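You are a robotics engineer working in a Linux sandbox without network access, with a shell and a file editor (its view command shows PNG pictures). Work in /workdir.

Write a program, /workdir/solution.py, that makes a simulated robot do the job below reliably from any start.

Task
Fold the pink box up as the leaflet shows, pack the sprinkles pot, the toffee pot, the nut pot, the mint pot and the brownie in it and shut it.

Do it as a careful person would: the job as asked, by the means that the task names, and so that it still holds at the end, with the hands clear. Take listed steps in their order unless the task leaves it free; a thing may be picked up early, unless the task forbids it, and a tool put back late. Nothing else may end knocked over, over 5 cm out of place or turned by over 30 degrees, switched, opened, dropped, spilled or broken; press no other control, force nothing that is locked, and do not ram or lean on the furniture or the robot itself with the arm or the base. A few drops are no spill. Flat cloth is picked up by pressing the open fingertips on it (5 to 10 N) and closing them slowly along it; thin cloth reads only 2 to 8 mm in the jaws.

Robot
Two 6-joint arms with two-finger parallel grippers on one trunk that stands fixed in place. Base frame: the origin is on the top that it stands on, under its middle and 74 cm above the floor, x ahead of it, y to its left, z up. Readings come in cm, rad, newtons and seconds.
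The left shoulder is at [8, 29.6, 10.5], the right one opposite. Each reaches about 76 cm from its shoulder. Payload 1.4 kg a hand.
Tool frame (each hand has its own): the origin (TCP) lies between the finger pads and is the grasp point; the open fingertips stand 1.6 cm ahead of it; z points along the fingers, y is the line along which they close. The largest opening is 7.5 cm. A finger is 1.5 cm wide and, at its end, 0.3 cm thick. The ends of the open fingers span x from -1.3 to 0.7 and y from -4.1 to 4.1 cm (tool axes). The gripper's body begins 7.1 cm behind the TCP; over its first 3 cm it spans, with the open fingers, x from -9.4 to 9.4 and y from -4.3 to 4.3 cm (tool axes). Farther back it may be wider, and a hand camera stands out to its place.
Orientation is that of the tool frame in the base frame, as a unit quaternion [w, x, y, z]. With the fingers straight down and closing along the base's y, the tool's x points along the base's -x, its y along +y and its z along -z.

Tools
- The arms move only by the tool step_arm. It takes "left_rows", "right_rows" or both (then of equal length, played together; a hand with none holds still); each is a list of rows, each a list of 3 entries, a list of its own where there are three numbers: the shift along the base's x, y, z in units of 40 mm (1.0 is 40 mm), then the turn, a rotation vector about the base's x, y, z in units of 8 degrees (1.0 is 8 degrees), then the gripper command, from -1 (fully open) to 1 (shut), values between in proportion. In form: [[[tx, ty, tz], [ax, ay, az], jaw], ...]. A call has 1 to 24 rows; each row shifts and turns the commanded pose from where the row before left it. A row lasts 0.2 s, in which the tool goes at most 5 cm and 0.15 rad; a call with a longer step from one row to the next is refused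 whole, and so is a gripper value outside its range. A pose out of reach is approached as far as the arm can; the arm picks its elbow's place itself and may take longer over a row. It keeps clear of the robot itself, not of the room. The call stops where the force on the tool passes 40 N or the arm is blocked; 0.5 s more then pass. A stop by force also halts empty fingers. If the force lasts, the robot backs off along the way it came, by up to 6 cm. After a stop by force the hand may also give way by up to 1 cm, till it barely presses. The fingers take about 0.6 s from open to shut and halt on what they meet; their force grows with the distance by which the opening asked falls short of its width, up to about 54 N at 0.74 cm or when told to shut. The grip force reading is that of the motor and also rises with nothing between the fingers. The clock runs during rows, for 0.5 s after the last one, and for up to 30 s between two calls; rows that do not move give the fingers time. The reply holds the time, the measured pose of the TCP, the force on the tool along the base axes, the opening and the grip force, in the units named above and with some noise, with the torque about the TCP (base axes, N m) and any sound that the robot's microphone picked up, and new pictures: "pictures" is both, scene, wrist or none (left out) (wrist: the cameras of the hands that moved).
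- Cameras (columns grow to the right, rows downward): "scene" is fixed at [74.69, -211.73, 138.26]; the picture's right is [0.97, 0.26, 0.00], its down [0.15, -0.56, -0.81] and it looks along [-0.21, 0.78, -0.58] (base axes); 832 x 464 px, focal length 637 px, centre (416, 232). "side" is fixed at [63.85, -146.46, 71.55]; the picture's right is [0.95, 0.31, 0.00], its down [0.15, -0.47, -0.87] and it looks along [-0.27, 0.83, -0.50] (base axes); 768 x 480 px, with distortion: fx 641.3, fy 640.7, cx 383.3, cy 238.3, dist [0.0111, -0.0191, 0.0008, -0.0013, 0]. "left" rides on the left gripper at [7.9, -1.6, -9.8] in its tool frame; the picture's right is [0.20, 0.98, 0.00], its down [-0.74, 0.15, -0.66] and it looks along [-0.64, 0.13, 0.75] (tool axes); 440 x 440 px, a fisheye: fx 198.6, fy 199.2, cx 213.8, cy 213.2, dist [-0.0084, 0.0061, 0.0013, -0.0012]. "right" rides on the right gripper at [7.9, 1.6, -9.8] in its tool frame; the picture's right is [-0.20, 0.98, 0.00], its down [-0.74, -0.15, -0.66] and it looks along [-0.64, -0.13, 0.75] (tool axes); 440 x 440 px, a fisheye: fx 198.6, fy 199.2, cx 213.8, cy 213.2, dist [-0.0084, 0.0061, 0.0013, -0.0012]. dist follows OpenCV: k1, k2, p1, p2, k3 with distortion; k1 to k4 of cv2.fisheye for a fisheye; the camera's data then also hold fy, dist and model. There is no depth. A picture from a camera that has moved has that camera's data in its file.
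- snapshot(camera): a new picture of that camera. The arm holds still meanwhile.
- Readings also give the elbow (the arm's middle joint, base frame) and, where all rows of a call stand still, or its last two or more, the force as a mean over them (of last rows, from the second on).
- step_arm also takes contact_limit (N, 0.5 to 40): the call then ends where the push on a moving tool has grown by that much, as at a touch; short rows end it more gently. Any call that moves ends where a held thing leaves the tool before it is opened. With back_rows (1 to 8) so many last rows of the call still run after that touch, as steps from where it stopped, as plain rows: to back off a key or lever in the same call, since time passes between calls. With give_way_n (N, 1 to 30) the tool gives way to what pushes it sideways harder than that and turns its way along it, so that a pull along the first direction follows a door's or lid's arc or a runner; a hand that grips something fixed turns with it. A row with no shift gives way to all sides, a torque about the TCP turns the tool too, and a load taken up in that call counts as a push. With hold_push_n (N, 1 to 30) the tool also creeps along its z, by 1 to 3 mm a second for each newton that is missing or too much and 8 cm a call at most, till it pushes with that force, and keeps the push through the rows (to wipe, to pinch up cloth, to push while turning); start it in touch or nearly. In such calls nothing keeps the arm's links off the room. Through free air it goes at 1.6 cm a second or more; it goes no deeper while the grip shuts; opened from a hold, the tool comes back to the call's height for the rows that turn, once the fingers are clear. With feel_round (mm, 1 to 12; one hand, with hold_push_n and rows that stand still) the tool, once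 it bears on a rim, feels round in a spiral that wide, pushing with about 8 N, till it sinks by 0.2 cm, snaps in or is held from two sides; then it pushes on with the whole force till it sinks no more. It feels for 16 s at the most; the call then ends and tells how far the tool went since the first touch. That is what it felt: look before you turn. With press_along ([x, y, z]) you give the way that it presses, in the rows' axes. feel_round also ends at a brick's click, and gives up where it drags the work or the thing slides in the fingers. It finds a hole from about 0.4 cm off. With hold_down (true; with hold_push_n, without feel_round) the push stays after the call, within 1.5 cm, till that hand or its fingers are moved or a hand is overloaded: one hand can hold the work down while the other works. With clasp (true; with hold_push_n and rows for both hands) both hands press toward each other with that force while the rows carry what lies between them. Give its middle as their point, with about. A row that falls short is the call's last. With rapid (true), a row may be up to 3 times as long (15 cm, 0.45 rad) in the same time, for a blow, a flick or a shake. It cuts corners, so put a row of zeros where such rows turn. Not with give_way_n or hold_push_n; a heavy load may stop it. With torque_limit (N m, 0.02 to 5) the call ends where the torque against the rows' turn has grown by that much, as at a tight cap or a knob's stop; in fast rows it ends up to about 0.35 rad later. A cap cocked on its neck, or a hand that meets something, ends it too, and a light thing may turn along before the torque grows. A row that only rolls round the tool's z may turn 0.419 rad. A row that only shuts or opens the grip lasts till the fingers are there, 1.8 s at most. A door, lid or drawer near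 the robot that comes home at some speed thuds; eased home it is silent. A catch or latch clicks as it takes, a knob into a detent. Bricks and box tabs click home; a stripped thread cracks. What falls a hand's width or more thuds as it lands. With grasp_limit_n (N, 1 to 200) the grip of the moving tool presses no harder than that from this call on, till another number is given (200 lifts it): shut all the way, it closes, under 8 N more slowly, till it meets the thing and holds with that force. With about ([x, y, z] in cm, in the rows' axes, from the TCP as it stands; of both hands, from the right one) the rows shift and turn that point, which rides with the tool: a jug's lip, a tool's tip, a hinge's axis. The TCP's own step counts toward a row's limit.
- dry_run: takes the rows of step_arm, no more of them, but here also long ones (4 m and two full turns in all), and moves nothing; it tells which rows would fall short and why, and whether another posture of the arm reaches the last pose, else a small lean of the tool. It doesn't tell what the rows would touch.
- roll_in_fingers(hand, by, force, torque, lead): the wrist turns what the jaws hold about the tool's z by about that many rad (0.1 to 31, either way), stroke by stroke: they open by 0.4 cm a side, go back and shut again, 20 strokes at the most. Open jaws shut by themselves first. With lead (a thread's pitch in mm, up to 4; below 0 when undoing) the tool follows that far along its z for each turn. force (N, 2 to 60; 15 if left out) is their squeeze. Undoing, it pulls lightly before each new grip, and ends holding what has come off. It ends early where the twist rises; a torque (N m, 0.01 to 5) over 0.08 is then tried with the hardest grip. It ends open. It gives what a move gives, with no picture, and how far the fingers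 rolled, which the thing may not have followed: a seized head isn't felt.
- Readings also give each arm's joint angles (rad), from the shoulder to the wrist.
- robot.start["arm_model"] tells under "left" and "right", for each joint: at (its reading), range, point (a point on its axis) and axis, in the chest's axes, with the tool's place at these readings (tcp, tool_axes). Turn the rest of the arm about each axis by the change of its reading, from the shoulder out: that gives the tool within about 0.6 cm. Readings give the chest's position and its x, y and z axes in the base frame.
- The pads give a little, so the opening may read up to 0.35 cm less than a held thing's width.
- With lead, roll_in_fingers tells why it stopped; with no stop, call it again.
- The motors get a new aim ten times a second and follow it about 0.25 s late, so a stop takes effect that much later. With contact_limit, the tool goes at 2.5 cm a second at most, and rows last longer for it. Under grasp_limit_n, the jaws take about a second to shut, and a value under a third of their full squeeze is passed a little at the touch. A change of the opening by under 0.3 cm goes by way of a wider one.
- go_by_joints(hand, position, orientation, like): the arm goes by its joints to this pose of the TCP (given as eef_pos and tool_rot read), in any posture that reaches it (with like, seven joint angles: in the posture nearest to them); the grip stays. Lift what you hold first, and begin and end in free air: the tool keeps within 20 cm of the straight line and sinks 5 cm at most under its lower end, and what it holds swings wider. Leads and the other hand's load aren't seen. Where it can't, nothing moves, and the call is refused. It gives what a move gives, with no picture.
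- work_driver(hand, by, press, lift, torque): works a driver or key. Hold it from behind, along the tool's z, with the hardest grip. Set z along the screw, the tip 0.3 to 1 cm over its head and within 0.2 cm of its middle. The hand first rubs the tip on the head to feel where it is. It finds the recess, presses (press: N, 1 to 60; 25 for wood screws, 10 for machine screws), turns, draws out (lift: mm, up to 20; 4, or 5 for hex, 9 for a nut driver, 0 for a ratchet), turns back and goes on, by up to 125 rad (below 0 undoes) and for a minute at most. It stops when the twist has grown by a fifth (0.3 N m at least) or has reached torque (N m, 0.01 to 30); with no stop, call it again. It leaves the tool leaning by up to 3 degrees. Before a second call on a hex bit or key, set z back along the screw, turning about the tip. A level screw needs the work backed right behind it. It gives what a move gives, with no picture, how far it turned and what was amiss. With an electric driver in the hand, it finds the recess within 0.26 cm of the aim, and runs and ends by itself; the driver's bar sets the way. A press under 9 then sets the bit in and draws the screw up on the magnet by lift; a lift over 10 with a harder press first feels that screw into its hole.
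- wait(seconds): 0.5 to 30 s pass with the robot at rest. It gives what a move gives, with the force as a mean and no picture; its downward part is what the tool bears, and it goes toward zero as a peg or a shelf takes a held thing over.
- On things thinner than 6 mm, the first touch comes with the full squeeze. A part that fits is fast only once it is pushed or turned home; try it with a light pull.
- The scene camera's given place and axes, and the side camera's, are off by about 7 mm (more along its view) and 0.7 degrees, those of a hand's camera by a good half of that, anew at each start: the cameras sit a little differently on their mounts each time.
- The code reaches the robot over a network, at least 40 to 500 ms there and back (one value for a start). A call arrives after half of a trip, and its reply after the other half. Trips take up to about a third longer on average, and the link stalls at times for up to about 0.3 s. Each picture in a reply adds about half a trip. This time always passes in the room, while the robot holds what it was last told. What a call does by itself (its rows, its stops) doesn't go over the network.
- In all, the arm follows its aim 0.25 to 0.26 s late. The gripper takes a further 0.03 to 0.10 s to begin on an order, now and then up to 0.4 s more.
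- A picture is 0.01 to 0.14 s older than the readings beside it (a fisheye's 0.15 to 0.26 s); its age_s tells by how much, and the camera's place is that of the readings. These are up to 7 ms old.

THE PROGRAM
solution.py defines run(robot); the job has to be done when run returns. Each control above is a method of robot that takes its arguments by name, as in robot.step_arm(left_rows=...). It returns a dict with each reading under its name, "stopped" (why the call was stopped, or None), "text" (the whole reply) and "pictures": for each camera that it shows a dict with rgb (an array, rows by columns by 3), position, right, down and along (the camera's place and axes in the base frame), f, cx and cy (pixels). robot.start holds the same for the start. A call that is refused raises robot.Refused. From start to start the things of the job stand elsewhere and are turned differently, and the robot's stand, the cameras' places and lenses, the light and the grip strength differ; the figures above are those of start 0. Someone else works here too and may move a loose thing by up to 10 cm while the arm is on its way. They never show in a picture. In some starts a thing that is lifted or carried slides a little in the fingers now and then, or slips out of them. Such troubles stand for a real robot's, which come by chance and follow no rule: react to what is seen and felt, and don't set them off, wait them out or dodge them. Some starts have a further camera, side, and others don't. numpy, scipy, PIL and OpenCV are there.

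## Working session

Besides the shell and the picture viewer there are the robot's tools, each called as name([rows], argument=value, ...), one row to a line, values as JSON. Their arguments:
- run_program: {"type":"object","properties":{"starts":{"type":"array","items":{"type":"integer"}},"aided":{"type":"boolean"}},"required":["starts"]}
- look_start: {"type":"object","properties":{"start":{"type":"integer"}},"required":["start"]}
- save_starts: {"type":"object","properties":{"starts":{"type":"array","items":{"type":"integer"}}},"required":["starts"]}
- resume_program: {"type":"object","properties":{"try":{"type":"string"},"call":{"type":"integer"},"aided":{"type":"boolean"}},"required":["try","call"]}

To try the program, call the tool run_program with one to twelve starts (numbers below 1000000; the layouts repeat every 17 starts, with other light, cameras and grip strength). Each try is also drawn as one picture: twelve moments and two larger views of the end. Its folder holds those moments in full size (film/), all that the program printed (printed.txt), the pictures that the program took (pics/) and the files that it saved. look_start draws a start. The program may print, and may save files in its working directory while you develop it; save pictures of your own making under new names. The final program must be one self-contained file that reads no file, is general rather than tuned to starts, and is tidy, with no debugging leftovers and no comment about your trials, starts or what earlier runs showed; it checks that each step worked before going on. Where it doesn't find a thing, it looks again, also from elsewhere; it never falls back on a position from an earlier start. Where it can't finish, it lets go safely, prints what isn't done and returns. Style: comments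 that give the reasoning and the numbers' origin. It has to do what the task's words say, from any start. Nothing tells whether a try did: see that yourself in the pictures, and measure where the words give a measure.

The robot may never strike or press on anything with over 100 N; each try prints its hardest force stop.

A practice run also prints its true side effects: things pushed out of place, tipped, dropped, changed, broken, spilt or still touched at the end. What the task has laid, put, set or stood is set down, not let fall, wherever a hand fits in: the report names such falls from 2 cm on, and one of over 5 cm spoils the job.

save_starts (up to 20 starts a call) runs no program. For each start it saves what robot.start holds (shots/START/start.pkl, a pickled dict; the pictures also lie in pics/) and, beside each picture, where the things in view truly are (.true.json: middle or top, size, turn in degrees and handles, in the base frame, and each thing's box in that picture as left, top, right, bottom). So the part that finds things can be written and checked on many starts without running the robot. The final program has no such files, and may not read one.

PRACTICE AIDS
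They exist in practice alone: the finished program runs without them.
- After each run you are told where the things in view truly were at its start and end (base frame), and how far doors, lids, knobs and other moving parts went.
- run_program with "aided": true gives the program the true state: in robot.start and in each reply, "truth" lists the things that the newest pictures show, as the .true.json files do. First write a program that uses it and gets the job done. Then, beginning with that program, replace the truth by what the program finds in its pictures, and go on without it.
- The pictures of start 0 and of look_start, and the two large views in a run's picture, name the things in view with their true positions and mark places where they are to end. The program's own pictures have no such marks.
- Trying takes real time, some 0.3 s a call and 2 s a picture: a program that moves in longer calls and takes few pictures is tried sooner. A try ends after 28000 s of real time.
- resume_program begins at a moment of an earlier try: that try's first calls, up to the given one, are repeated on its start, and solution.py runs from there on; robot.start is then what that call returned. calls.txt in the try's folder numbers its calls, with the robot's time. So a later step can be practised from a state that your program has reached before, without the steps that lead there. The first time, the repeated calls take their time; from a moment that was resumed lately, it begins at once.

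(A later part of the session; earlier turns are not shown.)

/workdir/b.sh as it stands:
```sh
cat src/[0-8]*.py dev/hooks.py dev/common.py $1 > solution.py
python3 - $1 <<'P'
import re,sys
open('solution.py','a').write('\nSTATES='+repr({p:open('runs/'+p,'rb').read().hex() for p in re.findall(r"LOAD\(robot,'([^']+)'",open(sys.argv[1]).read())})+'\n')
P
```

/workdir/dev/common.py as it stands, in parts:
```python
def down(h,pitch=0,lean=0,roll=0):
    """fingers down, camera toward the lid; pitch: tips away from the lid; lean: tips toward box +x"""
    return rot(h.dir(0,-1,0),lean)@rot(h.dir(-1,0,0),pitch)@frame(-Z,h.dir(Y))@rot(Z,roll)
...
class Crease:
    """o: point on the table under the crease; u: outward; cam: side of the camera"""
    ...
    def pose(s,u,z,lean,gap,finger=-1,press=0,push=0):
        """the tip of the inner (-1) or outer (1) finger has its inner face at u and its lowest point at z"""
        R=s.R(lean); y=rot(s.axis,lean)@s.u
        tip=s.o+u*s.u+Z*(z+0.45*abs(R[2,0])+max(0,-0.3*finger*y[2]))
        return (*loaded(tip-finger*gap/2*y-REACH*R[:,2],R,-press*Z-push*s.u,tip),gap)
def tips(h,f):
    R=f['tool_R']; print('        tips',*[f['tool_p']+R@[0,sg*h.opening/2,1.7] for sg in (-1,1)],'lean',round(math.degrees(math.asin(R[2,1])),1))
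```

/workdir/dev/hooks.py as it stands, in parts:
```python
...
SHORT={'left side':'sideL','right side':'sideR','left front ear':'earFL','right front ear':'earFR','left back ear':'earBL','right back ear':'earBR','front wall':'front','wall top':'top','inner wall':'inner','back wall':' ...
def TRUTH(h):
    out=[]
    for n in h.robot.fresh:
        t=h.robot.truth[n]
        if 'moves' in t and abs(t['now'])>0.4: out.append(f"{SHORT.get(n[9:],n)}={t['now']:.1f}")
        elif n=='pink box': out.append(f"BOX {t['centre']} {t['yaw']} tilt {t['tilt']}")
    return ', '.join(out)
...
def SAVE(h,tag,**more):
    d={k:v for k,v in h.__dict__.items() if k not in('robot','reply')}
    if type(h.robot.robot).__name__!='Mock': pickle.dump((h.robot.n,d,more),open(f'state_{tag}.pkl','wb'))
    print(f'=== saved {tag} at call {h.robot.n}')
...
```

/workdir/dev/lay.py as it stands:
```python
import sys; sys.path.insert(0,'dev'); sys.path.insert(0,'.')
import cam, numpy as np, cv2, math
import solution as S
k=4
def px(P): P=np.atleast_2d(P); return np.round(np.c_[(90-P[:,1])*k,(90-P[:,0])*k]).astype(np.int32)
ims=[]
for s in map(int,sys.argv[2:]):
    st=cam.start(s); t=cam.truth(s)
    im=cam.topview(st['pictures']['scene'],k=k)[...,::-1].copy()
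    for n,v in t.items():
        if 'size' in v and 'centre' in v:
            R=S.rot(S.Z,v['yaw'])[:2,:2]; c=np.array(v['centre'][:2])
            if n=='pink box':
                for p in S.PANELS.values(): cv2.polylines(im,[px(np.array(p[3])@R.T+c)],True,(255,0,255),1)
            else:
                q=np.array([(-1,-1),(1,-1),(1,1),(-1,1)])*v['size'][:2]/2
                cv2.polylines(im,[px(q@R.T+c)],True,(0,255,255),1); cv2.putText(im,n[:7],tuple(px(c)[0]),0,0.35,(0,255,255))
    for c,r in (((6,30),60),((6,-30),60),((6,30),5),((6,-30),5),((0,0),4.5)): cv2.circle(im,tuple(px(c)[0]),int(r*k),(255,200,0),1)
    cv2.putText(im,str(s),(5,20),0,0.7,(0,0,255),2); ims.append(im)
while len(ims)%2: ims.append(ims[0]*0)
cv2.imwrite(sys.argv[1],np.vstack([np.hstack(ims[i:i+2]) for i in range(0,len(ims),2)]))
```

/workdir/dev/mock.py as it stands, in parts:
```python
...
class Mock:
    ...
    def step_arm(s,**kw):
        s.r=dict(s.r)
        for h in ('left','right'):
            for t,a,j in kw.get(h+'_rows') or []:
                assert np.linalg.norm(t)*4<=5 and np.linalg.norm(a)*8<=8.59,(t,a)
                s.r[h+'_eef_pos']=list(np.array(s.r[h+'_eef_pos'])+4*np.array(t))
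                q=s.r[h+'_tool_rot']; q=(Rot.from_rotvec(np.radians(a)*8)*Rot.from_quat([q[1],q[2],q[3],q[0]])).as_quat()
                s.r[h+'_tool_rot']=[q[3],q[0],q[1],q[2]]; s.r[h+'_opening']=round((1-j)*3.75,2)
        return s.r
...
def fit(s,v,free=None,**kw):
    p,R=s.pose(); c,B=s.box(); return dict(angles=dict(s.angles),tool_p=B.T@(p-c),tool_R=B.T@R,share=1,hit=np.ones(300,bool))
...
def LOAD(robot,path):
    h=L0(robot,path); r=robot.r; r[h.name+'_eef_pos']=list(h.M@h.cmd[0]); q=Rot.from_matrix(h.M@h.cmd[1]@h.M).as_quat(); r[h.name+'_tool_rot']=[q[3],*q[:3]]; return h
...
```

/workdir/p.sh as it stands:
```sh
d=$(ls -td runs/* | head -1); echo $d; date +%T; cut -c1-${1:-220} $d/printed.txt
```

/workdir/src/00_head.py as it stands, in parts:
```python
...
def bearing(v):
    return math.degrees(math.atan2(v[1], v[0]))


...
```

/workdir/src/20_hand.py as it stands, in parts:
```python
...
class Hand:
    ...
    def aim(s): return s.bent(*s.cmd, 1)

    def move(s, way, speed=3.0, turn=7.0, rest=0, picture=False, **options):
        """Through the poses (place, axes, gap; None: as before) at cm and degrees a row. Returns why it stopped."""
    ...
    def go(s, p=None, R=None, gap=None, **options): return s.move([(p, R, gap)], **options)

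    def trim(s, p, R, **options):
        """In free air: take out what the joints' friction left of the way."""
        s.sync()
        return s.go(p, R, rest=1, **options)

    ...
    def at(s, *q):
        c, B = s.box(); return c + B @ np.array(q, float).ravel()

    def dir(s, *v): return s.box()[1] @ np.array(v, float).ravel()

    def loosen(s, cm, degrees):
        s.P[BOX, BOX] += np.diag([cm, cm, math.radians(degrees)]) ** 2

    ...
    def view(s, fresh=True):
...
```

View /tmp/m.png

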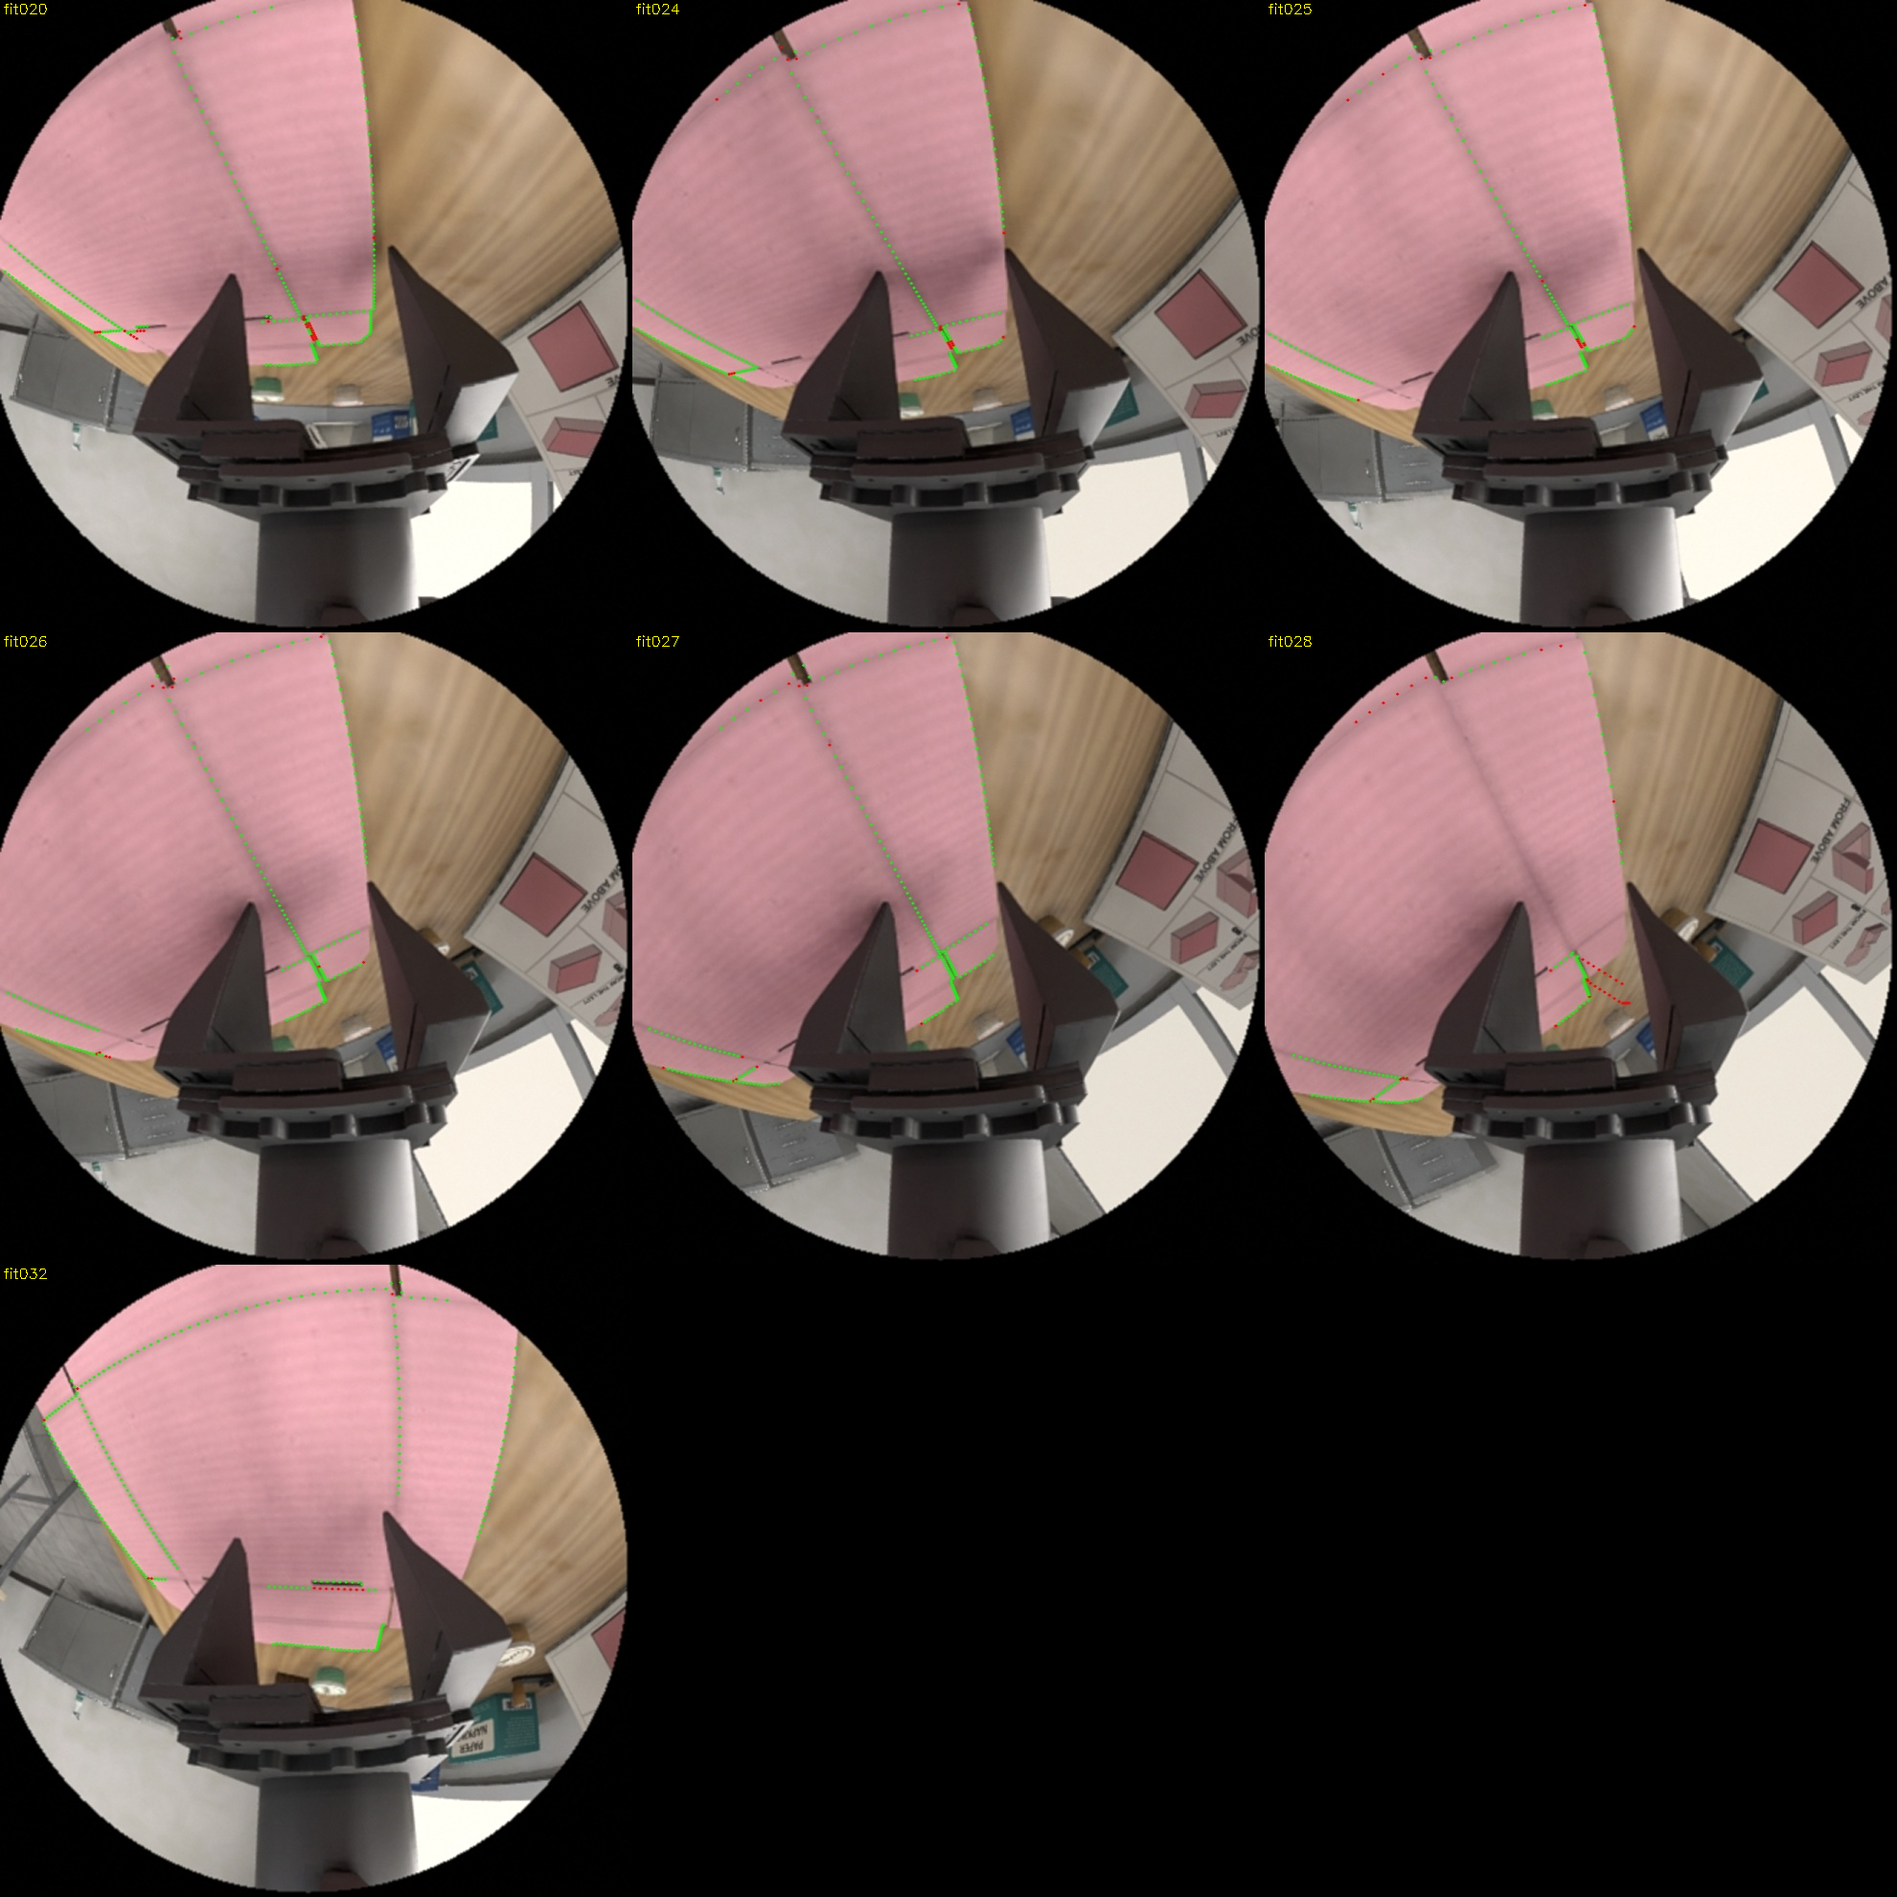

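```bash
cd /workdir
cat > dev/e5.py <<'E'
def lift(h,c,r,to=42,a0=1.8,deep=0.6,grip=16,pre=2.4,step=3):
    g=min(7.5,r+a0+0.4)
    P=c.pose(-a0,0.3+1.0,-3,g); h.go(P[0]+3*Z,P[1],g); h.go(*P,speed=1.5); h.trim(*P[:2]); h.fit(h.view())
    h.go(*c.pose(-a0,0.3-deep,-3,g),speed=0.5)
    h.go(*c.pose(-a0-0.5,0.3-deep,-3.5,r+a0)[:2],0,rest=2,grasp_limit_n=9)
    a0=h.opening-r
    way=[]
    for th in np.arange(step,to+1,step):
        a=np.interp(th,[0,40],[a0,a0-0.3])
        d=np.array([r*math.cos(math.radians(th))+a,r*math.sin(math.radians(th))-0.3]); g=np.linalg.norm(d)
        k=pre*np.interp(th,[0,9],[0.3,1])
        way.append((*c.pose(-a-k,0.3-deep,bearing(d)-2.0*k,g)[:2],0))
    for k in range(0,len(way),3):
        h.move(way[k:k+3],turn=4,picture=True,grasp_limit_n=grip if k else 11); h.angles[c.name]=step*(k+3); f=h.fit(h.view(False),{c.name:20},learn=False,slack=(0.5,2)); tips(h,f)
    h.go(h.aim()[0]+pre*c.u,None,min(7.5,g+1.0),rest=2,grasp_limit_n=200); h.go(h.aim()[0]+2.5*Z)
def run(robot):
    h=LOAD(robot,'016_start3/state_cal.pkl')
    c=Crease(h.at(8.65,-2,0),h.dir(X),h.dir(Y),20); c.name='sideR'
    lift(h,c,5.15)
    h.go(h.at(6,-2,7),down(h,10)); h.loosen(.5,2); h.angles['sideR']=25; h.fit(h.view(),{'sideR':15})
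    SAVE(h,'a')
E
sh b.sh dev/e5.py; python3 dev/mock.py 3
```

```text
   !! margin -1.62 row 36 of 65 lift:564 [0.33 1.97 1.1  3.16 2.23 2.4 ]
   !! margin -1.52 row 2 of 3 lift:564 [-0.66  1.42  2.27 -3.05  0.27  2.58]
   !! margin -1.59 row 2 of 3 lift:564 [-0.65  1.46  2.22 -3.12  0.33  2.68]
   !! margin -1.63 row 2 of 3 lift:564 [-0.64  1.5   2.17 -3.17  0.39  2.76]
   !! margin -1.65 row 1 of 2 lift:564 [-0.63  1.52  2.15 -3.19  0.44  2.79]
   !! margin -1.53 row 0 of 3 lift:565 [-0.54  1.51  2.22 -3.07  0.49  2.59]
   !! margin -1.52 row 0 of 1 lift:565 [-0.54  1.41  2.3  -3.06  0.49  2.59]
   !! margin -1.44 row 0 of 17 run:570 [-0.58  1.32  2.38 -2.97  0.36  2.51]
mock done
```

resume_program(try="016_start3", call=16, aided=true)

```text
start 3: the program ran to its end; ended at 47 s after 15 calls; force stops 0; side effects: none; picture: runs/022_start3/film.png
truly, at the start (base frame, cm): pink box middle [28.0, -39.6, 0.2], turned 65.0 degrees; sprinkles pot middle [63.9, -45.2, 1.4], turned -133.0 degrees; pink box inside top [27.8, -39.6, 0.3], turned 65.0 degrees; toffee pot middle [25.9, -4.9, 1.4], turned -165.0 degrees; nut pot middle [50.9, -29.2, 1.4], turned 129.0 degrees; mint pot middle [53.1, -51.7, 1.4], turned 152.0 degrees; brownie middle [54.9, -60.0, 1.2], turned -46.0 degrees; pink box left side middle [23.2, -49.8, 0.2], turned to 0.0 degrees (shut 90.0, open 0.0); pink box left back ear middle [12.6, -44.8, 0.2], turned to 0.0 degrees (shut 90.0, open 0.0); black shaft seal middle [28.3, 15.6, 0.7], turned -43.0 degrees; pink box left front ear middle [33.8, -54.8, 0.2], turned to -0.0 degrees (shut 90.0, open 0.0); pink box back wall middle [17.4, -34.6, 0.2], turned to -0.0 degrees (shut 90.0, open 0.0); pink box left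 lid wing middle [2.6, -39.0, 0.2], turned to 0.0 degrees (shut 90.0, open 0.0); pink box front wall middle [38.6, -44.6, 0.2], turned to -0.0 degrees (shut 90.0, open 0.0); pink box lid middle [7.2, -29.9, 0.2], turned to 0.0 degrees (shut 90.0, open 0.0); pink box wall top middle [41.2, -45.9, 0.2], turned to -0.0 degrees (shut 90.0, open 0.0)
truly, at the end (base frame, cm): pink box middle [28.6, -39.8, 0.2], turned 64.0 degrees; sprinkles pot middle [63.9, -45.2, 1.4], turned -133.0 degrees; pink box inside top [28.5, -39.7, 0.3], turned 64.0 degrees; toffee pot middle [25.9, -4.9, 1.4], turned -165.0 degrees; nut pot middle [50.9, -29.2, 1.4], turned 129.0 degrees; mint pot middle [53.1, -51.7, 1.4], turned 152.0 degrees; brownie middle [54.9, -60.0, 1.2], turned -46.0 degrees; pink box right side middle [33.5, -29.7, 0.2], turned to 0.1 degrees (shut 90.0, open 0.0); pink box right front ear middle [44.1, -34.9, 0.2], turned to 0.0 degrees (shut 90.0, open 0.0); pink box front wall middle [39.2, -44.9, 0.2], turned to 0.1 degrees (shut 90.0, open 0.0); pink box wall top middle [41.8, -46.2, 0.2], turned to -0.0 degrees (shut 90.0, open 0.0); pink box right back ear middle [23.0, -24.6, 0.2], turned to 0.2 degrees (shut 90.0, open 0.0); pink box back wall middle [18.1, -34.7, 0.2], turned to 0.0 degrees (shut 90.0, open 0.0); pink box inner wall middle [44.3, -47.4, 0.2], turned to -0.0 degrees (shut 90.0, open 0.0); pink box left side middle [23.7, -49.9, 0.2], turned to 0.1 degrees (shut 90.0, open 0.0); black shaft seal middle [28.3, 15.6, 0.7], turned -43.0 degrees
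truly, parts that move: pink box left side turns from 90 (shut) to 0 (open) degrees: 0 at the start, 0 to 0.1 on the way, 0.1 at the end; pink box left back ear turns from 90 (shut) to 0 (open) degrees: 0 at the start, 0 to 0 on the way, 0 at the end; pink box left front ear turns from 90 (shut) to 0 (open) degrees: -0 at the start, -0 to -0 on the way, -0 at the end; pink box back wall turns from 90 (shut) to 0 (open) degrees: -0 at the start, -0 to 0.1 on the way, 0 at the end; pink box left lid wing turns from 90 (shut) to 0 (open) degrees: 0 at the start, 0 to 0 on the way, 0 at the end; pink box front wall turns from 90 (shut) to 0 (open) degrees: -0 at the start, -0 to 0.1 on the way, 0.1 at the end; pink box lid turns from 90 (shut) to 0 (open) degrees: 0 at the start, 0 to 0 on the way, 0 at the end; pink box wall top turns from 90 (shut) to 0 (open) degrees: -0 at the start, -0 to -0 on the way, -0 at the end
1.2   1.73] err[-0.   -0.01  0.46] r[-0.1 -0.3 -0.1] F[-3.  4. 24.] o=7.48/7.35 g=0.1  
#22 lift:555           t=34 box[10.44 -1.3   1.74] err[ 0.53 -0.1   0.5 ] r[-0.4 -1.7 -0.5] F[ 7.  6. 25.] o=6.69/0.00 g=5.1  
#23 lift:564           t=36 box[ 9.47 -1.74  2.02] err[ 1.4  -0.55  0.58] r[-1.2 -4.5 -1.5] F[ 9.  5. 24.] o=6.39/0.00 g=7.6  
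#23    fit 187/216 d[-0.7 -0.4  1.3][0.58 0.53 0.24] tcp[10.34 -1.31  2.37] box[ 29.07 -39.2 ] 65.2 sideR=7.8~1.0 | T: BOX [28.0, -40.3, 0.2] 64.0 tilt 0, sideR=7.4
        tips [ 7.28 -1.93  0.54] [13.65 -1.95  1.05] lean 4.6
#24 lift:564           t=38 box[ 8.52 -1.85  2.33] err[ 0.67 -0.66  0.47] r[-1.4 -2.2 -1.5] F[ 1.  1. 16.] o=4.3/0.00 g=0.1  
#24    fit 187/203 d[-0.2 -0.5  0.9][0.62 0.55 0.2 ] tcp[ 9.37 -1.33  2.55] box[ 29.07 -39.2 ] 65.2 sideR=0.8~1.5 | T: BOX [28.1, -40.3, 0.2] 64.0 tilt 0
        tips [ 7.51 -1.94  0.64] [11.75 -1.97  1.35] lean 9.6
#25 lift:564           t=40 box[ 7.64 -1.89  2.38] err[ 0.09 -0.69  0.13] r[-1.  -0.3 -1.8] F[ 1. -2.  5.] o=2.02/0.00 g=0.1  
#25    fit 134/153 d[-0.3 -0.1  0.7][0.39 0.56 0.19] tcp[ 8.18 -1.35  2.63] box[ 29.07 -39.2 ] 65.2 sideR=2.9~2.0 | T: BOX [28.2, -40.2, 0.2] 64.0 tilt 0
        tips [ 7.59 -1.97  0.85] [ 9.54 -1.99  1.35] lean 14.6
#26 lift:564           t=41 box[ 6.99 -1.54  2.42] err[-0.21 -0.35 -0.16] r[ 0.1  0.7 -2. ] F[ 0. -2. -0.] o=0.0/0.00 g=4.5  
#26    fit 162/175 d[-0.2  0.7  0.2][ 0.02  0.55 -0.01] tcp[ 6.95 -1.02  2.45] box[ 29.07 -39.2 ] 65.2 sideR=1.3~1.3 | T: BOX [28.3, -40.0, 0.2] 64.0 tilt 0
        tips [ 7.49 -1.62  0.95] [ 7.49 -1.62  0.95] lean 20.5
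#27 lift:564           t=42 box[ 6.68 -1.39  2.65] err[-0.24 -0.21 -0.11] r[ 0.1  0.6 -2. ] F[ 0. -0.  1.] o=0.0/0.00 g=4.0  
#27    fit 140/173 d[0.  0.5 0.1][0.14 0.58 0.13] tcp[ 6.78 -0.81  2.77] box[ 29.07 -39.2 ] 65.2 sideR=4.1~3.5 | T: BOX [28.3, -40.0, 0.2] 64.0 tilt 0
        tips [ 7.46 -1.42  1.33] [ 7.46 -1.42  1.33] lean 25.9
#28 lift:565           t=44 box[ 9.25 -1.35  3.25] err[-0.07 -0.14  0.48] r[-0.1 -0.6 -0.7] F[-7.  5. 24.] o=6.94/6.96 g=0.1  
#29 lift:565           t=45 box[ 9.37 -1.88  5.17] err[ 0.04 -0.65 -0.11] r[-1.1 -0.7 -0.6] F[-0. -0. -1.] o=6.98/6.96 g=0.0  
#30 run:570            t=46 box[ 6.48 -2.67  6.9 ] err[ 0.47 -0.65 -0.1 ] r[-1.5 -1.7 -1.2] F[-1.  3. -1.] o=6.98/6.96 g=0.1  
#31    fit 276/295 d[0.1 0.  0.3][-0.23  0.67  0.  ] tcp[ 5.97 -1.71  6.85] box[ 29.69 -39.28] 64.9 sideR=-0.1~0.9 | T: BOX [28.6, -39.8, 0.2] 64.0 tilt 0
=== saved a at call 31
```

```bash
cd /workdir && sh p.sh 200 | sed -n 7,13p
```

```text
#21 lift:554           t=33 box[10.6  -1.2   1.73] err[-0.   -0.01  0.46] r[-0.1 -0.3 -0.1] F[-3.  4. 24.] o=7.48/7.35 g=0.1  
#22 lift:555           t=34 box[10.44 -1.3   1.74] err[ 0.53 -0.1   0.5 ] r[-0.4 -1.7 -0.5] F[ 7.  6. 25.] o=6.69/0.00 g=5.1  
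#23 lift:564           t=36 box[ 9.47 -1.74  2.02] err[ 1.4  -0.55  0.58] r[-1.2 -4.5 -1.5] F[ 9.  5. 24.] o=6.39/0.00 g=7.6  
#23    fit 187/216 d[-0.7 -0.4  1.3][0.58 0.53 0.24] tcp[10.34 -1.31  2.37] box[ 29.07 -39.2 ] 65.2 sideR=7.8~1.0 | T: BOX [28.0, -40.3, 0.2] 64.0 tilt 0, sideR=7.4
        tips [ 7.28 -1.93  0.54] [13.65 -1.95  1.05] lean 4.6
#24 lift:564           t=38 box[ 8.52 -1.85  2.33] err[ 0.67 -0.66  0.47] r[-1.4 -2.2 -1.5] F[ 1.  1. 16.] o=4.3/0.00 g=0.1  
#24    fit 187/203 d[-0.2 -0.5  0.9][0.62 0.55 0.2 ] tcp[ 9.37 -1.33  2.55] box[ 29.07 -39.2 ] 65.2 sideR=0.8~1.5 | T: BOX [28.1, -40.3, 0.2] 64.0 tilt 0
```

```bash
cd /workdir && python3 -c "import mujoco" ; for r in 010_start3 011_start3 012_start8; do echo == $r; cut -c1-200 runs/$r/printed.txt | tail -22; done; tail -32 runs/011_start3/solution.py
```

```text
== 010_start3
             t=12.4 r cmd[ 27.84 -30.18   9.62] err[ 0.74  0.04 -0.28] rerr[-0.2 -1.5 -1.2] F[0.3, 0.6, -1.1] o=0.0 g=43.3  
under        t=16.2 r cmd[ 17.86 -50.15   2.86] err[-0.13  0.29 -0.15] rerr[0.5 0.8 0.2] F[-0.6, -1.9, -0.3] o=7.51 g=0.0  
     truth: BOX [25.9, -43.0, 0.2] yaw 63.0 tilt 0
al10         t=17.4 r cmd[ 17.88 -50.1    3.72] err[-0.   -0.17 -0.43] rerr[-0.5  0.7 -0.1] F[-0.6, -0.4, -2.4] o=7.51 g=0.2  
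     truth: BOX [26.0, -42.9, 0.3] yaw 63.0 tilt 0
al20         t=18.5 r cmd[ 17.96 -49.96   4.36] err[ 0.   -0.2  -0.43] rerr[-0.7  0.6 -0.1] F[-0.7, -0.8, -1.0] o=7.51 g=0.1  
     truth: BOX [26.0, -42.8, 0.6] yaw 63.0 tilt 2
al35         t=19.6 r cmd[ 18.16 -49.59   5.24] err[-0.02 -0.22 -0.44] rerr[-0.9  0.8 -0. ] F[-1.5, -2.0, -1.2] o=7.51 g=0.1  
     truth: BOX [26.1, -42.5, 1.0] yaw 63.0 tilt 4
al50         t=20.7 r cmd[ 18.45 -49.04   5.97] err[-0.04 -0.29 -0.41] rerr[-0.9  0.7 -0.1] F[-0.1, -3.1, -0.3] o=7.51 g=0.0  
     truth: BOX [26.4, -42.0, 1.4] yaw 63.0 tilt 5
al65         t=21.8 r cmd[ 18.81 -48.36   6.5 ] err[-0.06 -0.36 -0.39] rerr[-0.9  0.7 -0.1] F[-1.1, -3.7, -1.0] o=7.51 g=0.1  
     truth: BOX [26.6, -41.3, 1.7] yaw 64.0 tilt 6
al80         t=22.9 r cmd[ 19.22 -47.59   6.8 ] err[-0.05 -0.14 -0.24] rerr[-0.4  0.7 -0. ] F[-0.4, -2.8, -1.4] o=7.51 g=0.0  
     truth: BOX [27.0, -40.2, 1.9] yaw 64.0 tilt 7, back wall=-0.5
al100        t=24.2 r cmd[ 19.79 -46.52   6.8 ] err[-0.06 -0.03 -0.23] rerr[-0.2  0.8 -0.2] F[-0.7, -2.6, -0.4] o=7.51 g=0.1  
     truth: BOX [27.4, -38.8, 1.9] yaw 65.0 tilt 7, back wall=-0.5
al120        t=25.5 r cmd[ 20.32 -45.51   6.35] err[-0.06 -0.03 -0.22] rerr[-0.1  0.9 -0.1] F[-0.3, -2.3, -1.1] o=7.51 g=0.0  
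     truth: BOX [27.8, -37.6, 1.7] yaw 66.0 tilt 6, back wall=-0.5
back         t=29.4 r cmd[ 16.57 -52.58   6.35] err[ 0.48 -0.12 -0.04] rerr[ 0.  -0.1 -1.4] F[0.9, 2.5, 0.5] o=7.51 g=0.1  
     truth: BOX [27.9, -37.6, 0.2] yaw 66.0 tilt 0
     truth: BOX [27.9, -37.6, 0.2] yaw 66.0 tilt 0
== 011_start3
     truth: BOX [25.2, -44.0, 0.2] yaw 62.0 tilt 0, left side=12.3
release      t=22.8 r cmd[ 16.77 -52.8    0.44] err[0.53 1.02 0.24] rerr[ 2.  -1.1 -1.4] F[-0.2, 3.2, 2.9] o=7.51 g=0.6  
     truth: BOX [25.4, -43.7, 0.2] yaw 62.0 tilt 0
fold10,4     t=24.3 r cmd[ 17.61 -51.22   1.09] err[0.45 0.41 0.31] rerr[ 0.8 -1.6 -0.1] F[-1.2, -2.2, 12.3] o=4.26 g=15.5  
     truth: BOX [25.9, -42.8, 0.2] yaw 63.0 tilt 0, left side=14.4
release      t=25.6 r cmd[ 16.92 -52.52   0.83] err[0.63 1.16 0.16] rerr[ 2.6 -1.5 -2. ] F[1.2, 4.2, 4.6] o=6.97 g=2.0  
     truth: BOX [26.1, -42.5, 0.2] yaw 63.0 tilt 0
fold0,2.5    t=27.5 r cmd[ 18.08 -50.34   1.47] err[ 0.12 -0.24  0.55] rerr[-0.8 -0.6  0.2] F[-5.7, -2.5, 26.0] o=3.22 g=39.6  
     truth: BOX [26.3, -42.3, 0.2] yaw 64.0 tilt 0, left side=21.3
release      t=28.8 r cmd[ 17.37 -51.67   1.47] err[0.5  0.78 0.16] rerr[ 1.5 -1.6 -1.5] F[-1.3, 3.0, 14.3] o=5.52 g=0.8  
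     truth: BOX [26.4, -41.9, 0.5] yaw 64.0 tilt 2, left side=2.4, lid=-0.5
fold0,0.8    t=30.1 r cmd[ 18.48 -49.59   1.47] err[ 0.04 -1.12  0.35] rerr[-3.4  0.2  0.6] F[-2.1, -2.0, 14.3] o=0.73 g=0.1  
     truth: BOX [26.8, -41.5, 0.4] yaw 65.0 tilt 2, left side=1.6, left back ear=1.7, lid=-0.7
release      t=31.4 r cmd[ 17.77 -50.92   1.47] err[ 0.41 -0.64  0.35] rerr[-2.1 -0.8 -1.1] F[-0.6, 0.5, 13.5] o=3.84 g=0.1  
     truth: BOX [27.0, -40.7, 0.4] yaw 66.0 tilt 2, left side=1.5, left back ear=1.3, lid=-0.9
fold-20,0.5  t=34.4 r cmd[ 18.81 -48.97   1.46] err[ 0.39 -1.03  0.54] rerr[-3.4 -0.3  0.4] F[-1.4, -2.4, 5.3] o=0.43 g=0.0  
     truth: BOX [26.9, -41.0, 0.4] yaw 66.0 tilt 2, left side=1.6, left back ear=1.3, lid=-0.9
release      t=35.7 r cmd[ 18.14 -50.22   1.97] err[ 0.27 -0.94  0.58] rerr[-3.7 -0.1 -0.8] F[-2.1, 2.1, 7.7] o=3.51 g=0.1  
     truth: BOX [26.9, -40.8, 0.4] yaw 66.0 tilt 2, left side=1.6, left back ear=1.3, lid=-0.9
back         t=37.7 r cmd[ 17.49 -51.45   9.57] err[ 0.42 -0.51 -0.16] rerr[-1.8 -0.6 -1. ] F[1.2, -0.5, -0.7] o=5.01 g=0.1  
     truth: BOX [26.9, -40.8, 0.2] yaw 66.0 tilt 0, left side=4.2, left back ear=1.3
     truth: BOX [26.9, -40.8, 0.2] yaw 66.0 tilt 0, left side=4.2, left back ear=1.3
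== 012_start8
     truth: BOX [24.1, -37.1, 0.2] yaw 58.0 tilt 0, right side=19.0
tilt20       t=21.8 r cmd[ 30.81 -30.14   2.  ] err[0.16 0.56 0.75] rerr[ 0.4  0.8 -0.8] F[-1.8, -0.7, 1.8] o=5.65 g=0.1 stopped in row 3 (right hand): the force on the tool passed its limit at 40 N (
     truth: BOX [24.0, -37.2, 0.2] yaw 57.0 tilt 0, right side=6.4
tilt30       t=23.2 r cmd[ 30.55 -30.55   2.39] err[0.12 0.43 0.63] rerr[ 1.2  0.3 -1.7] F[0.8, -0.6, 12.0] o=5.58 g=0.0  
     truth: BOX [24.0, -37.2, 0.2] yaw 57.0 tilt 0, right side=6.4
up           t=25.2 r cmd[ 31.49 -29.04   5.6 ] err[ 0.42  0.19 -0.11] rerr[ 0.6 -1.1  1.1] F[-3.1, 0.3, 0.1] o=7.47 g=0.0  
     truth: BOX [23.9, -37.5, 0.2] yaw 57.0 tilt 0, right side=6.4
--- pinch -6 14 -0.3
low          t=26.3 r cmd[ 31.51 -29.45   2.2 ] err[-0.27 -0.11  0.18] rerr[-0.1  0.9  0.5] F[-0.3, -1.5, 1.8] o=7.47 g=0.1  
press        t=27.5 r cmd[ 31.51 -29.45   1.4 ] err[-0.13 -0.08  0.48] rerr[-0.   0.2  0.3] F[2.8, -2.9, 19.9] o=7.44 g=0.0  
close        t=29.4 r cmd[ 31.27 -29.83   0.95] err[0.09 0.59 0.56] rerr[ 2.2 -0.4 -0.4] F[1.8, -1.7, 23.4] o=6.43 g=0.0  
     truth: BOX [23.9, -37.5, 0.2] yaw 57.0 tilt 0, right side=6.4
tilt2        t=31.1 r cmd[ 31.1  -30.08   1.41] err[0.3  0.52 0.47] rerr[ 1.  -0.8 -1.7] F[3.4, 2.5, 22.1] o=5.71 g=0.0  
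     truth: BOX [23.9, -37.4, 0.2] yaw 57.0 tilt 0, right side=6.4
tilt10       t=32.4 r cmd[ 30.95 -30.31   1.83] err[0.35 0.5  0.42] rerr[ 0.9 -0.6 -1.8] F[2.7, 0.8, 16.4] o=5.6 g=0.0  
     truth: BOX [23.9, -37.4, 0.2] yaw 57.0 tilt 0, right side=7.3
tilt18       t=33.6 r cmd[ 30.78 -30.58   2.21] err[0.42 0.5  0.42] rerr[ 1.6 -0.1 -1.8] F[3.1, 0.4, 12.1] o=5.58 g=0.1  
     truth: BOX [23.9, -37.4, 0.2] yaw 57.0 tilt 0, right side=7.3
tilt28       t=35.0 r cmd[ 30.52 -30.98   2.62] err[0.36 0.45 0.38] rerr[ 1.4 -0.4 -1.7] F[3.3, 1.1, 6.4] o=5.58 g=0.0  
     truth: BOX [23.8, -37.5, 0.2] yaw 57.0 tilt 0, right side=7.3
up           t=37.1 r cmd[ 31.43 -29.57   5.6 ] err[ 0.25  0.02 -0.24] rerr[ 0.5 -1.   1. ] F[-2.5, 0.3, -0.2] o=7.5 g=0.0  
     truth: BOX [23.6, -37.7, 0.2] yaw 57.0 tilt 0, right side=7.3
    u=W[0]-2-7.4*math.sin(pitch); v=W[2]-7.4*math.cos(pitch)
    d=math.hypot(u,v); l1,l2=26.4,25.224
    ce=(d*d-l1*l1-l2*l2)/(2*l1*l2)
    if abs(ce)>1: return None
    e=math.acos(ce); q2=math.atan2(u,v)-math.atan2(l2*math.sin(e),l1+l2*ce); q3=e+0.2402
    q4=pitch-q2-q3
    x0=np.array([math.cos(pitch),0,-math.sin(pitch)]); y0=np.cross(z,x0)
    q6=math.atan2(Rl[:,0]@y0,Rl[:,0]@x0)
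    return np.array([q1,q2,q3,q4,q5,q6])
def margin(hand,p,R):
    q=ik(hand,p,R)
    if q is None: return -9
    return min((q-LO).min(),(HI-q).min(),q[2]-0.2402)
def run(robot):
    a=Arm(robot,'right'); b=Box(robot.start)
    def pose(x,y,z,beta,o,side=0,pitch=0):
        # side=+1: finger at +box x; beta>0 leans the tool toward -x
        R=rot(b.V(0,-1,0),beta)@rot(b.V(-1,0,0),pitch)@frame(-Z,b.V(0,1,0))
        return (b.P(x,y,z)+R@np.array([0,-side*o/2,-1.6]),R,o)
    a.path([pose(15.5,4,8,0,0),pose(15.5,4,1,0,0)],tag='low')
    a.path([pose(15.5,4,-1,0,0)],v=0.2,contact_limit=3,tag='touch')
    a.go(a.p+0.08*Z,tag='raise')
    r=a.go(a.p+b.V(-8,0,0),v=0.4,tag='push',pictures='wrist'); parts(r); b.update(r)
    a.go(a.p+8*Z)
    P=lambda be,o,z=-0.1:pose(-6.8,3,z,be,o,1,12)
    r=a.path([P(25,7.5,6),P(25,7.5,1)],tag='over')
    r=a.path([P(25,7.5)],v=0.3,tag='press',pictures='wrist')
    for be,o in ((22,5.8),(15,5.2),(10,4),(0,2.5),(0,0.8),(-20,0.5)):
        r=a.path([P(be,o)]*3,w=3,tag=f'fold{be},{o}',pictures='wrist'); parts(r)
        r=a.path([P(be,min(7.5,o+3))]*3,w=3,tag='release',pictures='wrist'); parts(r)
    r=a.path([P(0,5),P(0,5,8)],tag='back',pictures='both'); parts(r)
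    robot.wait(seconds=10); parts(robot.snapshot(camera='right'))
```

```bash
cd /workdir && cat > dev/e5.py <<'E'
def lift(h,c,r,to=42,a0=1.9,deep=0.8,grip=18,pre=2.0,step=3,every=1):
    g=min(7.5,r+a0+0.4)
    P=c.pose(-a0,0.3+1.0,-3,g); h.go(P[0]+3*Z,P[1],g); h.go(*P,speed=1.5); h.trim(*P[:2]); h.fit(h.view())
    h.go(*c.pose(-a0,0.3-deep,-3,g),speed=0.5)
    h.go(*c.pose(-a0-0.8,0.3-deep,-4,r+a0)[:2],0,rest=2,grasp_limit_n=grip)
    a0=h.opening-r if h.opening>r else 1.5
    way=[]
    for th in np.arange(step,to+1,step):
        a=np.interp(th,[0,40],[a0,a0-0.3])
        d=np.array([r*math.cos(math.radians(th))+a,r*math.sin(math.radians(th))-0.3]); g=np.linalg.norm(d)
        k=pre*np.interp(th,[0,9],[0.5,1])
        way.append((*c.pose(-a-k,0.3-deep,bearing(d)-2.0*k,g)[:2],0))
    for k in range(0,len(way),every):
        h.move(way[k:k+every],turn=4,picture=True); h.angles[c.name]=step*(k+every); f=h.fit(h.view(False),{c.name:20},learn=False,slack=(0.5,2)); tips(h,f)
        if h.reply['right_grip_force']<1: break
    h.go(h.aim()[0]+pre*c.u+deep*Z,None,min(7.5,g+1.0),rest=2,grasp_limit_n=200); h.go(h.aim()[0]+2.5*Z)
def run(robot):
    h=LOAD(robot,'016_start3/state_cal.pkl')
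    c=Crease(h.at(8.65,-2,0),h.dir(X),h.dir(Y),20); c.name='sideR'
    lift(h,c,5.15,step=4,to=44)
    h.go(h.at(6,-2,7),down(h,10)); h.loosen(.5,2); h.angles['sideR']=25; h.fit(h.view(),{'sideR':15})
    SAVE(h,'a')
E
sed -i "s/def TRUTH(h):/def TRUTH(h):\n    if not hasattr(h.robot,'fresh'): return ''/" dev/hooks.py
sed -i "s/s.r\[h+'_opening'\]=round((1-j)\*3.75,2)/s.r[h+'_opening']=round((1-j)*3.75,2); s.r[h+'_grip_force']=10/" dev/mock.py
sh b.sh dev/e5.py; python3 dev/mock.py 3
```

```text
mock done
```

resume_program(try="016_start3", call=16)

```text
start 3: the program ran to its end; ended at 46 s after 15 calls; force stops 1, the hardest at 40 N; side effects: none; picture: runs/023_start3/film.png
truly, at the start (base frame, cm): pink box middle [28.0, -39.6, 0.2], turned 65.0 degrees; sprinkles pot middle [63.9, -45.2, 1.4], turned -133.0 degrees; pink box inside top [27.8, -39.6, 0.3], turned 65.0 degrees; toffee pot middle [25.9, -4.9, 1.4], turned -165.0 degrees; nut pot middle [50.9, -29.2, 1.4], turned 129.0 degrees; mint pot middle [53.1, -51.7, 1.4], turned 152.0 degrees; brownie middle [54.9, -60.0, 1.2], turned -46.0 degrees; pink box left side middle [23.2, -49.8, 0.2], turned to 0.0 degrees (shut 90.0, open 0.0); pink box left back ear middle [12.6, -44.8, 0.2], turned to 0.0 degrees (shut 90.0, open 0.0); black shaft seal middle [28.3, 15.6, 0.7], turned -43.0 degrees; pink box left front ear middle [33.8, -54.8, 0.2], turned to -0.0 degrees (shut 90.0, open 0.0); pink box back wall middle [17.4, -34.6, 0.2], turned to -0.0 degrees (shut 90.0, open 0.0); pink box left lid wing middle [2.6, -39.0, 0.2], turned to 0.0 degrees (shut 90.0, open 0.0); pink box front wall middle [38.6, -44.6, 0.2], turned to -0.0 degrees (shut 90.0, open 0.0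); pink box lid middle [7.2, -29.9, 0.2], turned to 0.0 degrees (shut 90.0, open 0.0); pink box wall top middle [41.2, -45.9, 0.2], turned to -0.0 degrees (shut 90.0, open 0.0)
truly, at the end (base frame, cm): pink box middle [28.1, -39.9, 0.2], turned 64.0 degrees; sprinkles pot middle [63.9, -45.2, 1.4], turned -133.0 degrees; pink box inside top [28.0, -39.9, 0.3], turned 64.0 degrees; toffee pot middle [25.9, -4.9, 1.4], turned -165.0 degrees; nut pot middle [50.9, -29.2, 1.4], turned 129.0 degrees; mint pot middle [53.1, -51.7, 1.4], turned 152.0 degrees; brownie middle [54.9, -60.0, 1.2], turned -46.0 degrees; pink box right side middle [33.0, -29.9, 0.2], turned to 1.8 degrees (shut 90.0, open 0.0); pink box right front ear middle [43.6, -35.0, 0.2], turned to 0.0 degrees (shut 90.0, open 0.0); pink box front wall middle [38.7, -45.1, 0.2], turned to 0.1 degrees (shut 90.0, open 0.0); pink box right back ear middle [22.5, -24.8, 0.2], turned to 0.0 degrees (shut 90.0, open 0.0); pink box wall top middle [41.3, -46.3, 0.2], turned to -0.0 degrees (shut 90.0, open 0.0); pink box back wall middle [17.6, -34.8, 0.2], turned to 0.0 degrees (shut 90.0, open 0.0); pink box inner wall middle [43.8, -47.6, 0.2], turned to -0.0 degrees (shut 90.0, open 0.0); pink box left side middle [23.2, -50.0, 0.2], turned to 0.0 degrees (shut 90.0, open 0.0); black shaft seal middle [28.3, 15.6, 0.7], turned -43.0 degrees
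truly, parts that move: pink box left side turns from 90 (shut) to 0 (open) degrees: 0 at the start, 0 to 0 on the way, 0 at the end; pink box left back ear turns from 90 (shut) to 0 (open) degrees: 0 at the start, 0 to 0 on the way, 0 at the end; pink box left front ear turns from 90 (shut) to 0 (open) degrees: -0 at the start, -0 to -0 on the way, -0 at the end; pink box back wall turns from 90 (shut) to 0 (open) degrees: -0 at the start, -0 to 0.1 on the way, 0 at the end; pink box left lid wing turns from 90 (shut) to 0 (open) degrees: 0 at the start, 0 to 0 on the way, 0 at the end; pink box front wall turns from 90 (shut) to 0 (open) degrees: -0 at the start, -0 to 0.1 on the way, 0.1 at the end; pink box lid turns from 90 (shut) to 0 (open) degrees: 0 at the start, 0 to 0 on the way, 0 at the end; pink box wall top turns from 90 (shut) to 0 (open) degrees: -0 at the start, -0 to -0 on the way, -0 at the end
.2 -0.1][0.11 0.03 0.02] tcp[10.76 -1.57  2.9 ] box[ 28.96 -39.16] 65.2  | T: 
#21 lift:555           t=33 box[10.57 -1.25  1.61] err[0.01 0.05 0.55] r[-0.2 -0.3  0.1] F[-4.  5. 27.] o=7.47/7.45 g=0.1  
#22 lift:556           t=34 box[10.33 -1.35  1.55] err[ 0.75 -0.04  0.54] r[-0.3 -2.  -0.3] F[ 7.  8. 28.] o=6.71/0.00 g=14.1  
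#23 lift:565           t=36 box[10.15 -1.39  1.68] err[ 1.07 -0.09  0.56] r[-0.3 -2.6 -0.6] F[ 9.  6. 26.] o=6.69/0.00 g=14.6  
#23    fit 192/223 d[-0.8 -0.2  0.2][0.14 0.1  0.31] tcp[10.36 -1.39  2.13] box[ 28.96 -39.16] 65.2 sideR=3.4~1.1 | T: 
        tips [ 7.02 -1.97  0.52] [13.71 -2.03  0.58] lean 0.5
#24 lift:565           t=37 box[ 9.97 -1.43  1.85] err[ 1.4  -0.13  0.59] r[-0.4 -3.5 -0.7] F[ 8.  7. 28.] o=6.67/0.00 g=15.7  
#24    fit 186/221 d[-0.9 -0.5  0.3][0.15 0.15 0.36] tcp[10.24 -1.4   2.36] box[ 28.96 -39.16] 65.2 sideR=7.7~1.0 | T: 
        tips [ 7.01 -1.99  0.56] [13.67 -2.05  1.01] lean 3.9
#25 lift:565           t=38 box[ 9.81 -1.48  2.07] err[ 1.43 -0.18  0.64] r[-0.4 -3.8 -0.9] F[ 8.  7. 28.] o=6.61/0.00 g=15.3  
#25    fit 181/208 d[-1.  -0.2  0.3][0.2  0.21 0.31] tcp[10.1  -1.39  2.56] box[ 28.96 -39.16] 65.2 sideR=12.0~1.0 | T: 
        tips [ 7.   -1.98  0.6 ] [13.57 -2.04  1.38] lean 6.8
#26 lift:565           t=40 box[ 9.83 -1.56  2.32] err[ 1.56 -0.26  0.7 ] r[-0.6 -4.5 -0.2] F[ 6.  6. 21.] o=6.25/0.00 g=12.4  
#26    fit 164/201 d[-0.7 -0.4  0.2][0.11 0.23 0.34] tcp[10.03 -1.41  2.78] box[ 28.96 -39.16] 65.2 sideR=17.3~1.0 | T: 
        tips [ 7.26 -2.04  0.63] [13.4  -2.02  1.81] lean 10.9
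#27 lift:565           t=41 box[10.04 -1.73  2.72] err[0. 0. 0.] r[0. 0. 0.] F[-1.  3.  4.] o=5.69/0.00 g=0.1 stopped in row 1 (right hand): the force on the tool passed its limit at 40 N (the readings are from after the 
#27    fit 183/196 d[-0.3  0.1  0.3][0.11 0.3  0.01] tcp[10.19 -1.46  2.78] box[ 28.96 -39.16] 65.2 sideR=1.7~1.2 | T: 
        tips [ 7.77 -2.12  0.61] [13.32 -2.06  1.86] lean 12.7
#28 lift:567           t=43 box[12.03 -1.78  3.44] err[-0.02 -0.02 -0.09] r[-0.1  0.4  0.5] F[-2.  1. -0.] o=6.95/6.95 g=0.0  
#29 lift:567           t=44 box[12.14 -2.22  5.8 ] err[ 0.09 -0.45 -0.23] r[-0.7  0.3  0.4] F[-0. -1. -1.] o=6.95/6.95 g=0.0  
#30 run:572            t=45 box[ 6.27 -2.4   6.75] err[ 0.27 -0.38 -0.25] r[-1.2 -0.7 -0.9] F[-1.  3. -1.] o=6.95/6.95 g=0.0  
#31    fit 274/296 d[0.1 0.  0.6][0.25 0.35 0.  ] tcp[ 6.36 -1.63  6.77] box[ 29.06 -39.56] 64.6 sideR=1.5~1.0 | T: 
=== saved a at call 31
```

```bash
cd /workdir && cat > dev/e5.py <<'E'
def lift(h,c,r,to=42,a0=1.0,deep=0.65,grip=21,pre=1.8,step=3,every=1):
    g=min(7.5,r+a0+0.4)
    P=c.pose(-a0,0.3+1.0,-3.5,g); h.go(P[0]+3*Z,P[1],g); h.go(*P,speed=1.5); h.trim(*P[:2]); h.fit(h.view())
    h.go(*c.pose(-a0,0.3-deep,-3.5,g),speed=0.5)
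    h.go(*c.pose(-a0-0.8,0.3-deep,-4.5,r+a0)[:2],0,rest=2,grasp_limit_n=12)
    a0=h.opening-r if h.opening>r else 0.5
    way=[]
    for th in np.arange(step,to+1,step):
        a=np.interp(th,[0,12],[a0,-0.1])
        d=np.array([r*math.cos(math.radians(th))+a,r*math.sin(math.radians(th))-0.3]); g=np.linalg.norm(d)
        k=pre*np.interp(th,[0,9,25,40],[0.5,1,1,0.3])
        way.append((*c.pose(-a-k,0.3-deep,bearing(d)-2.0*k,g)[:2],0))
    for k in range(0,len(way),every):
        h.move(way[k:k+every],turn=4,picture=True,grasp_limit_n=grip if k else 12); h.angles[c.name]=step*(k+every); f=h.fit(h.view(False),{c.name:20},learn=False,slack=(0.5,2)); tips(h,f)
        if h.reply['right_grip_force']<1: break
    h.go(h.aim()[0]+deep*Z,None,min(7.5,g+1.5),rest=2,grasp_limit_n=200); h.go(h.aim()[0]+2.5*Z)
def run(robot):
    h=LOAD(robot,'016_start3/state_cal.pkl')
    c=Crease(h.at(8.65,-2,0),h.dir(X),h.dir(Y),20); c.name='sideR'
    lift(h,c,5.15,step=4,to=40,every=2)
    h.go(h.at(6,-2,7),down(h,10)); h.loosen(.5,2); h.angles['sideR']=25; h.fit(h.view(),{'sideR':15})
    SAVE(h,'a')
E
sh b.sh dev/e5.py; python3 dev/mock.py 3
```

```text
mock done
```

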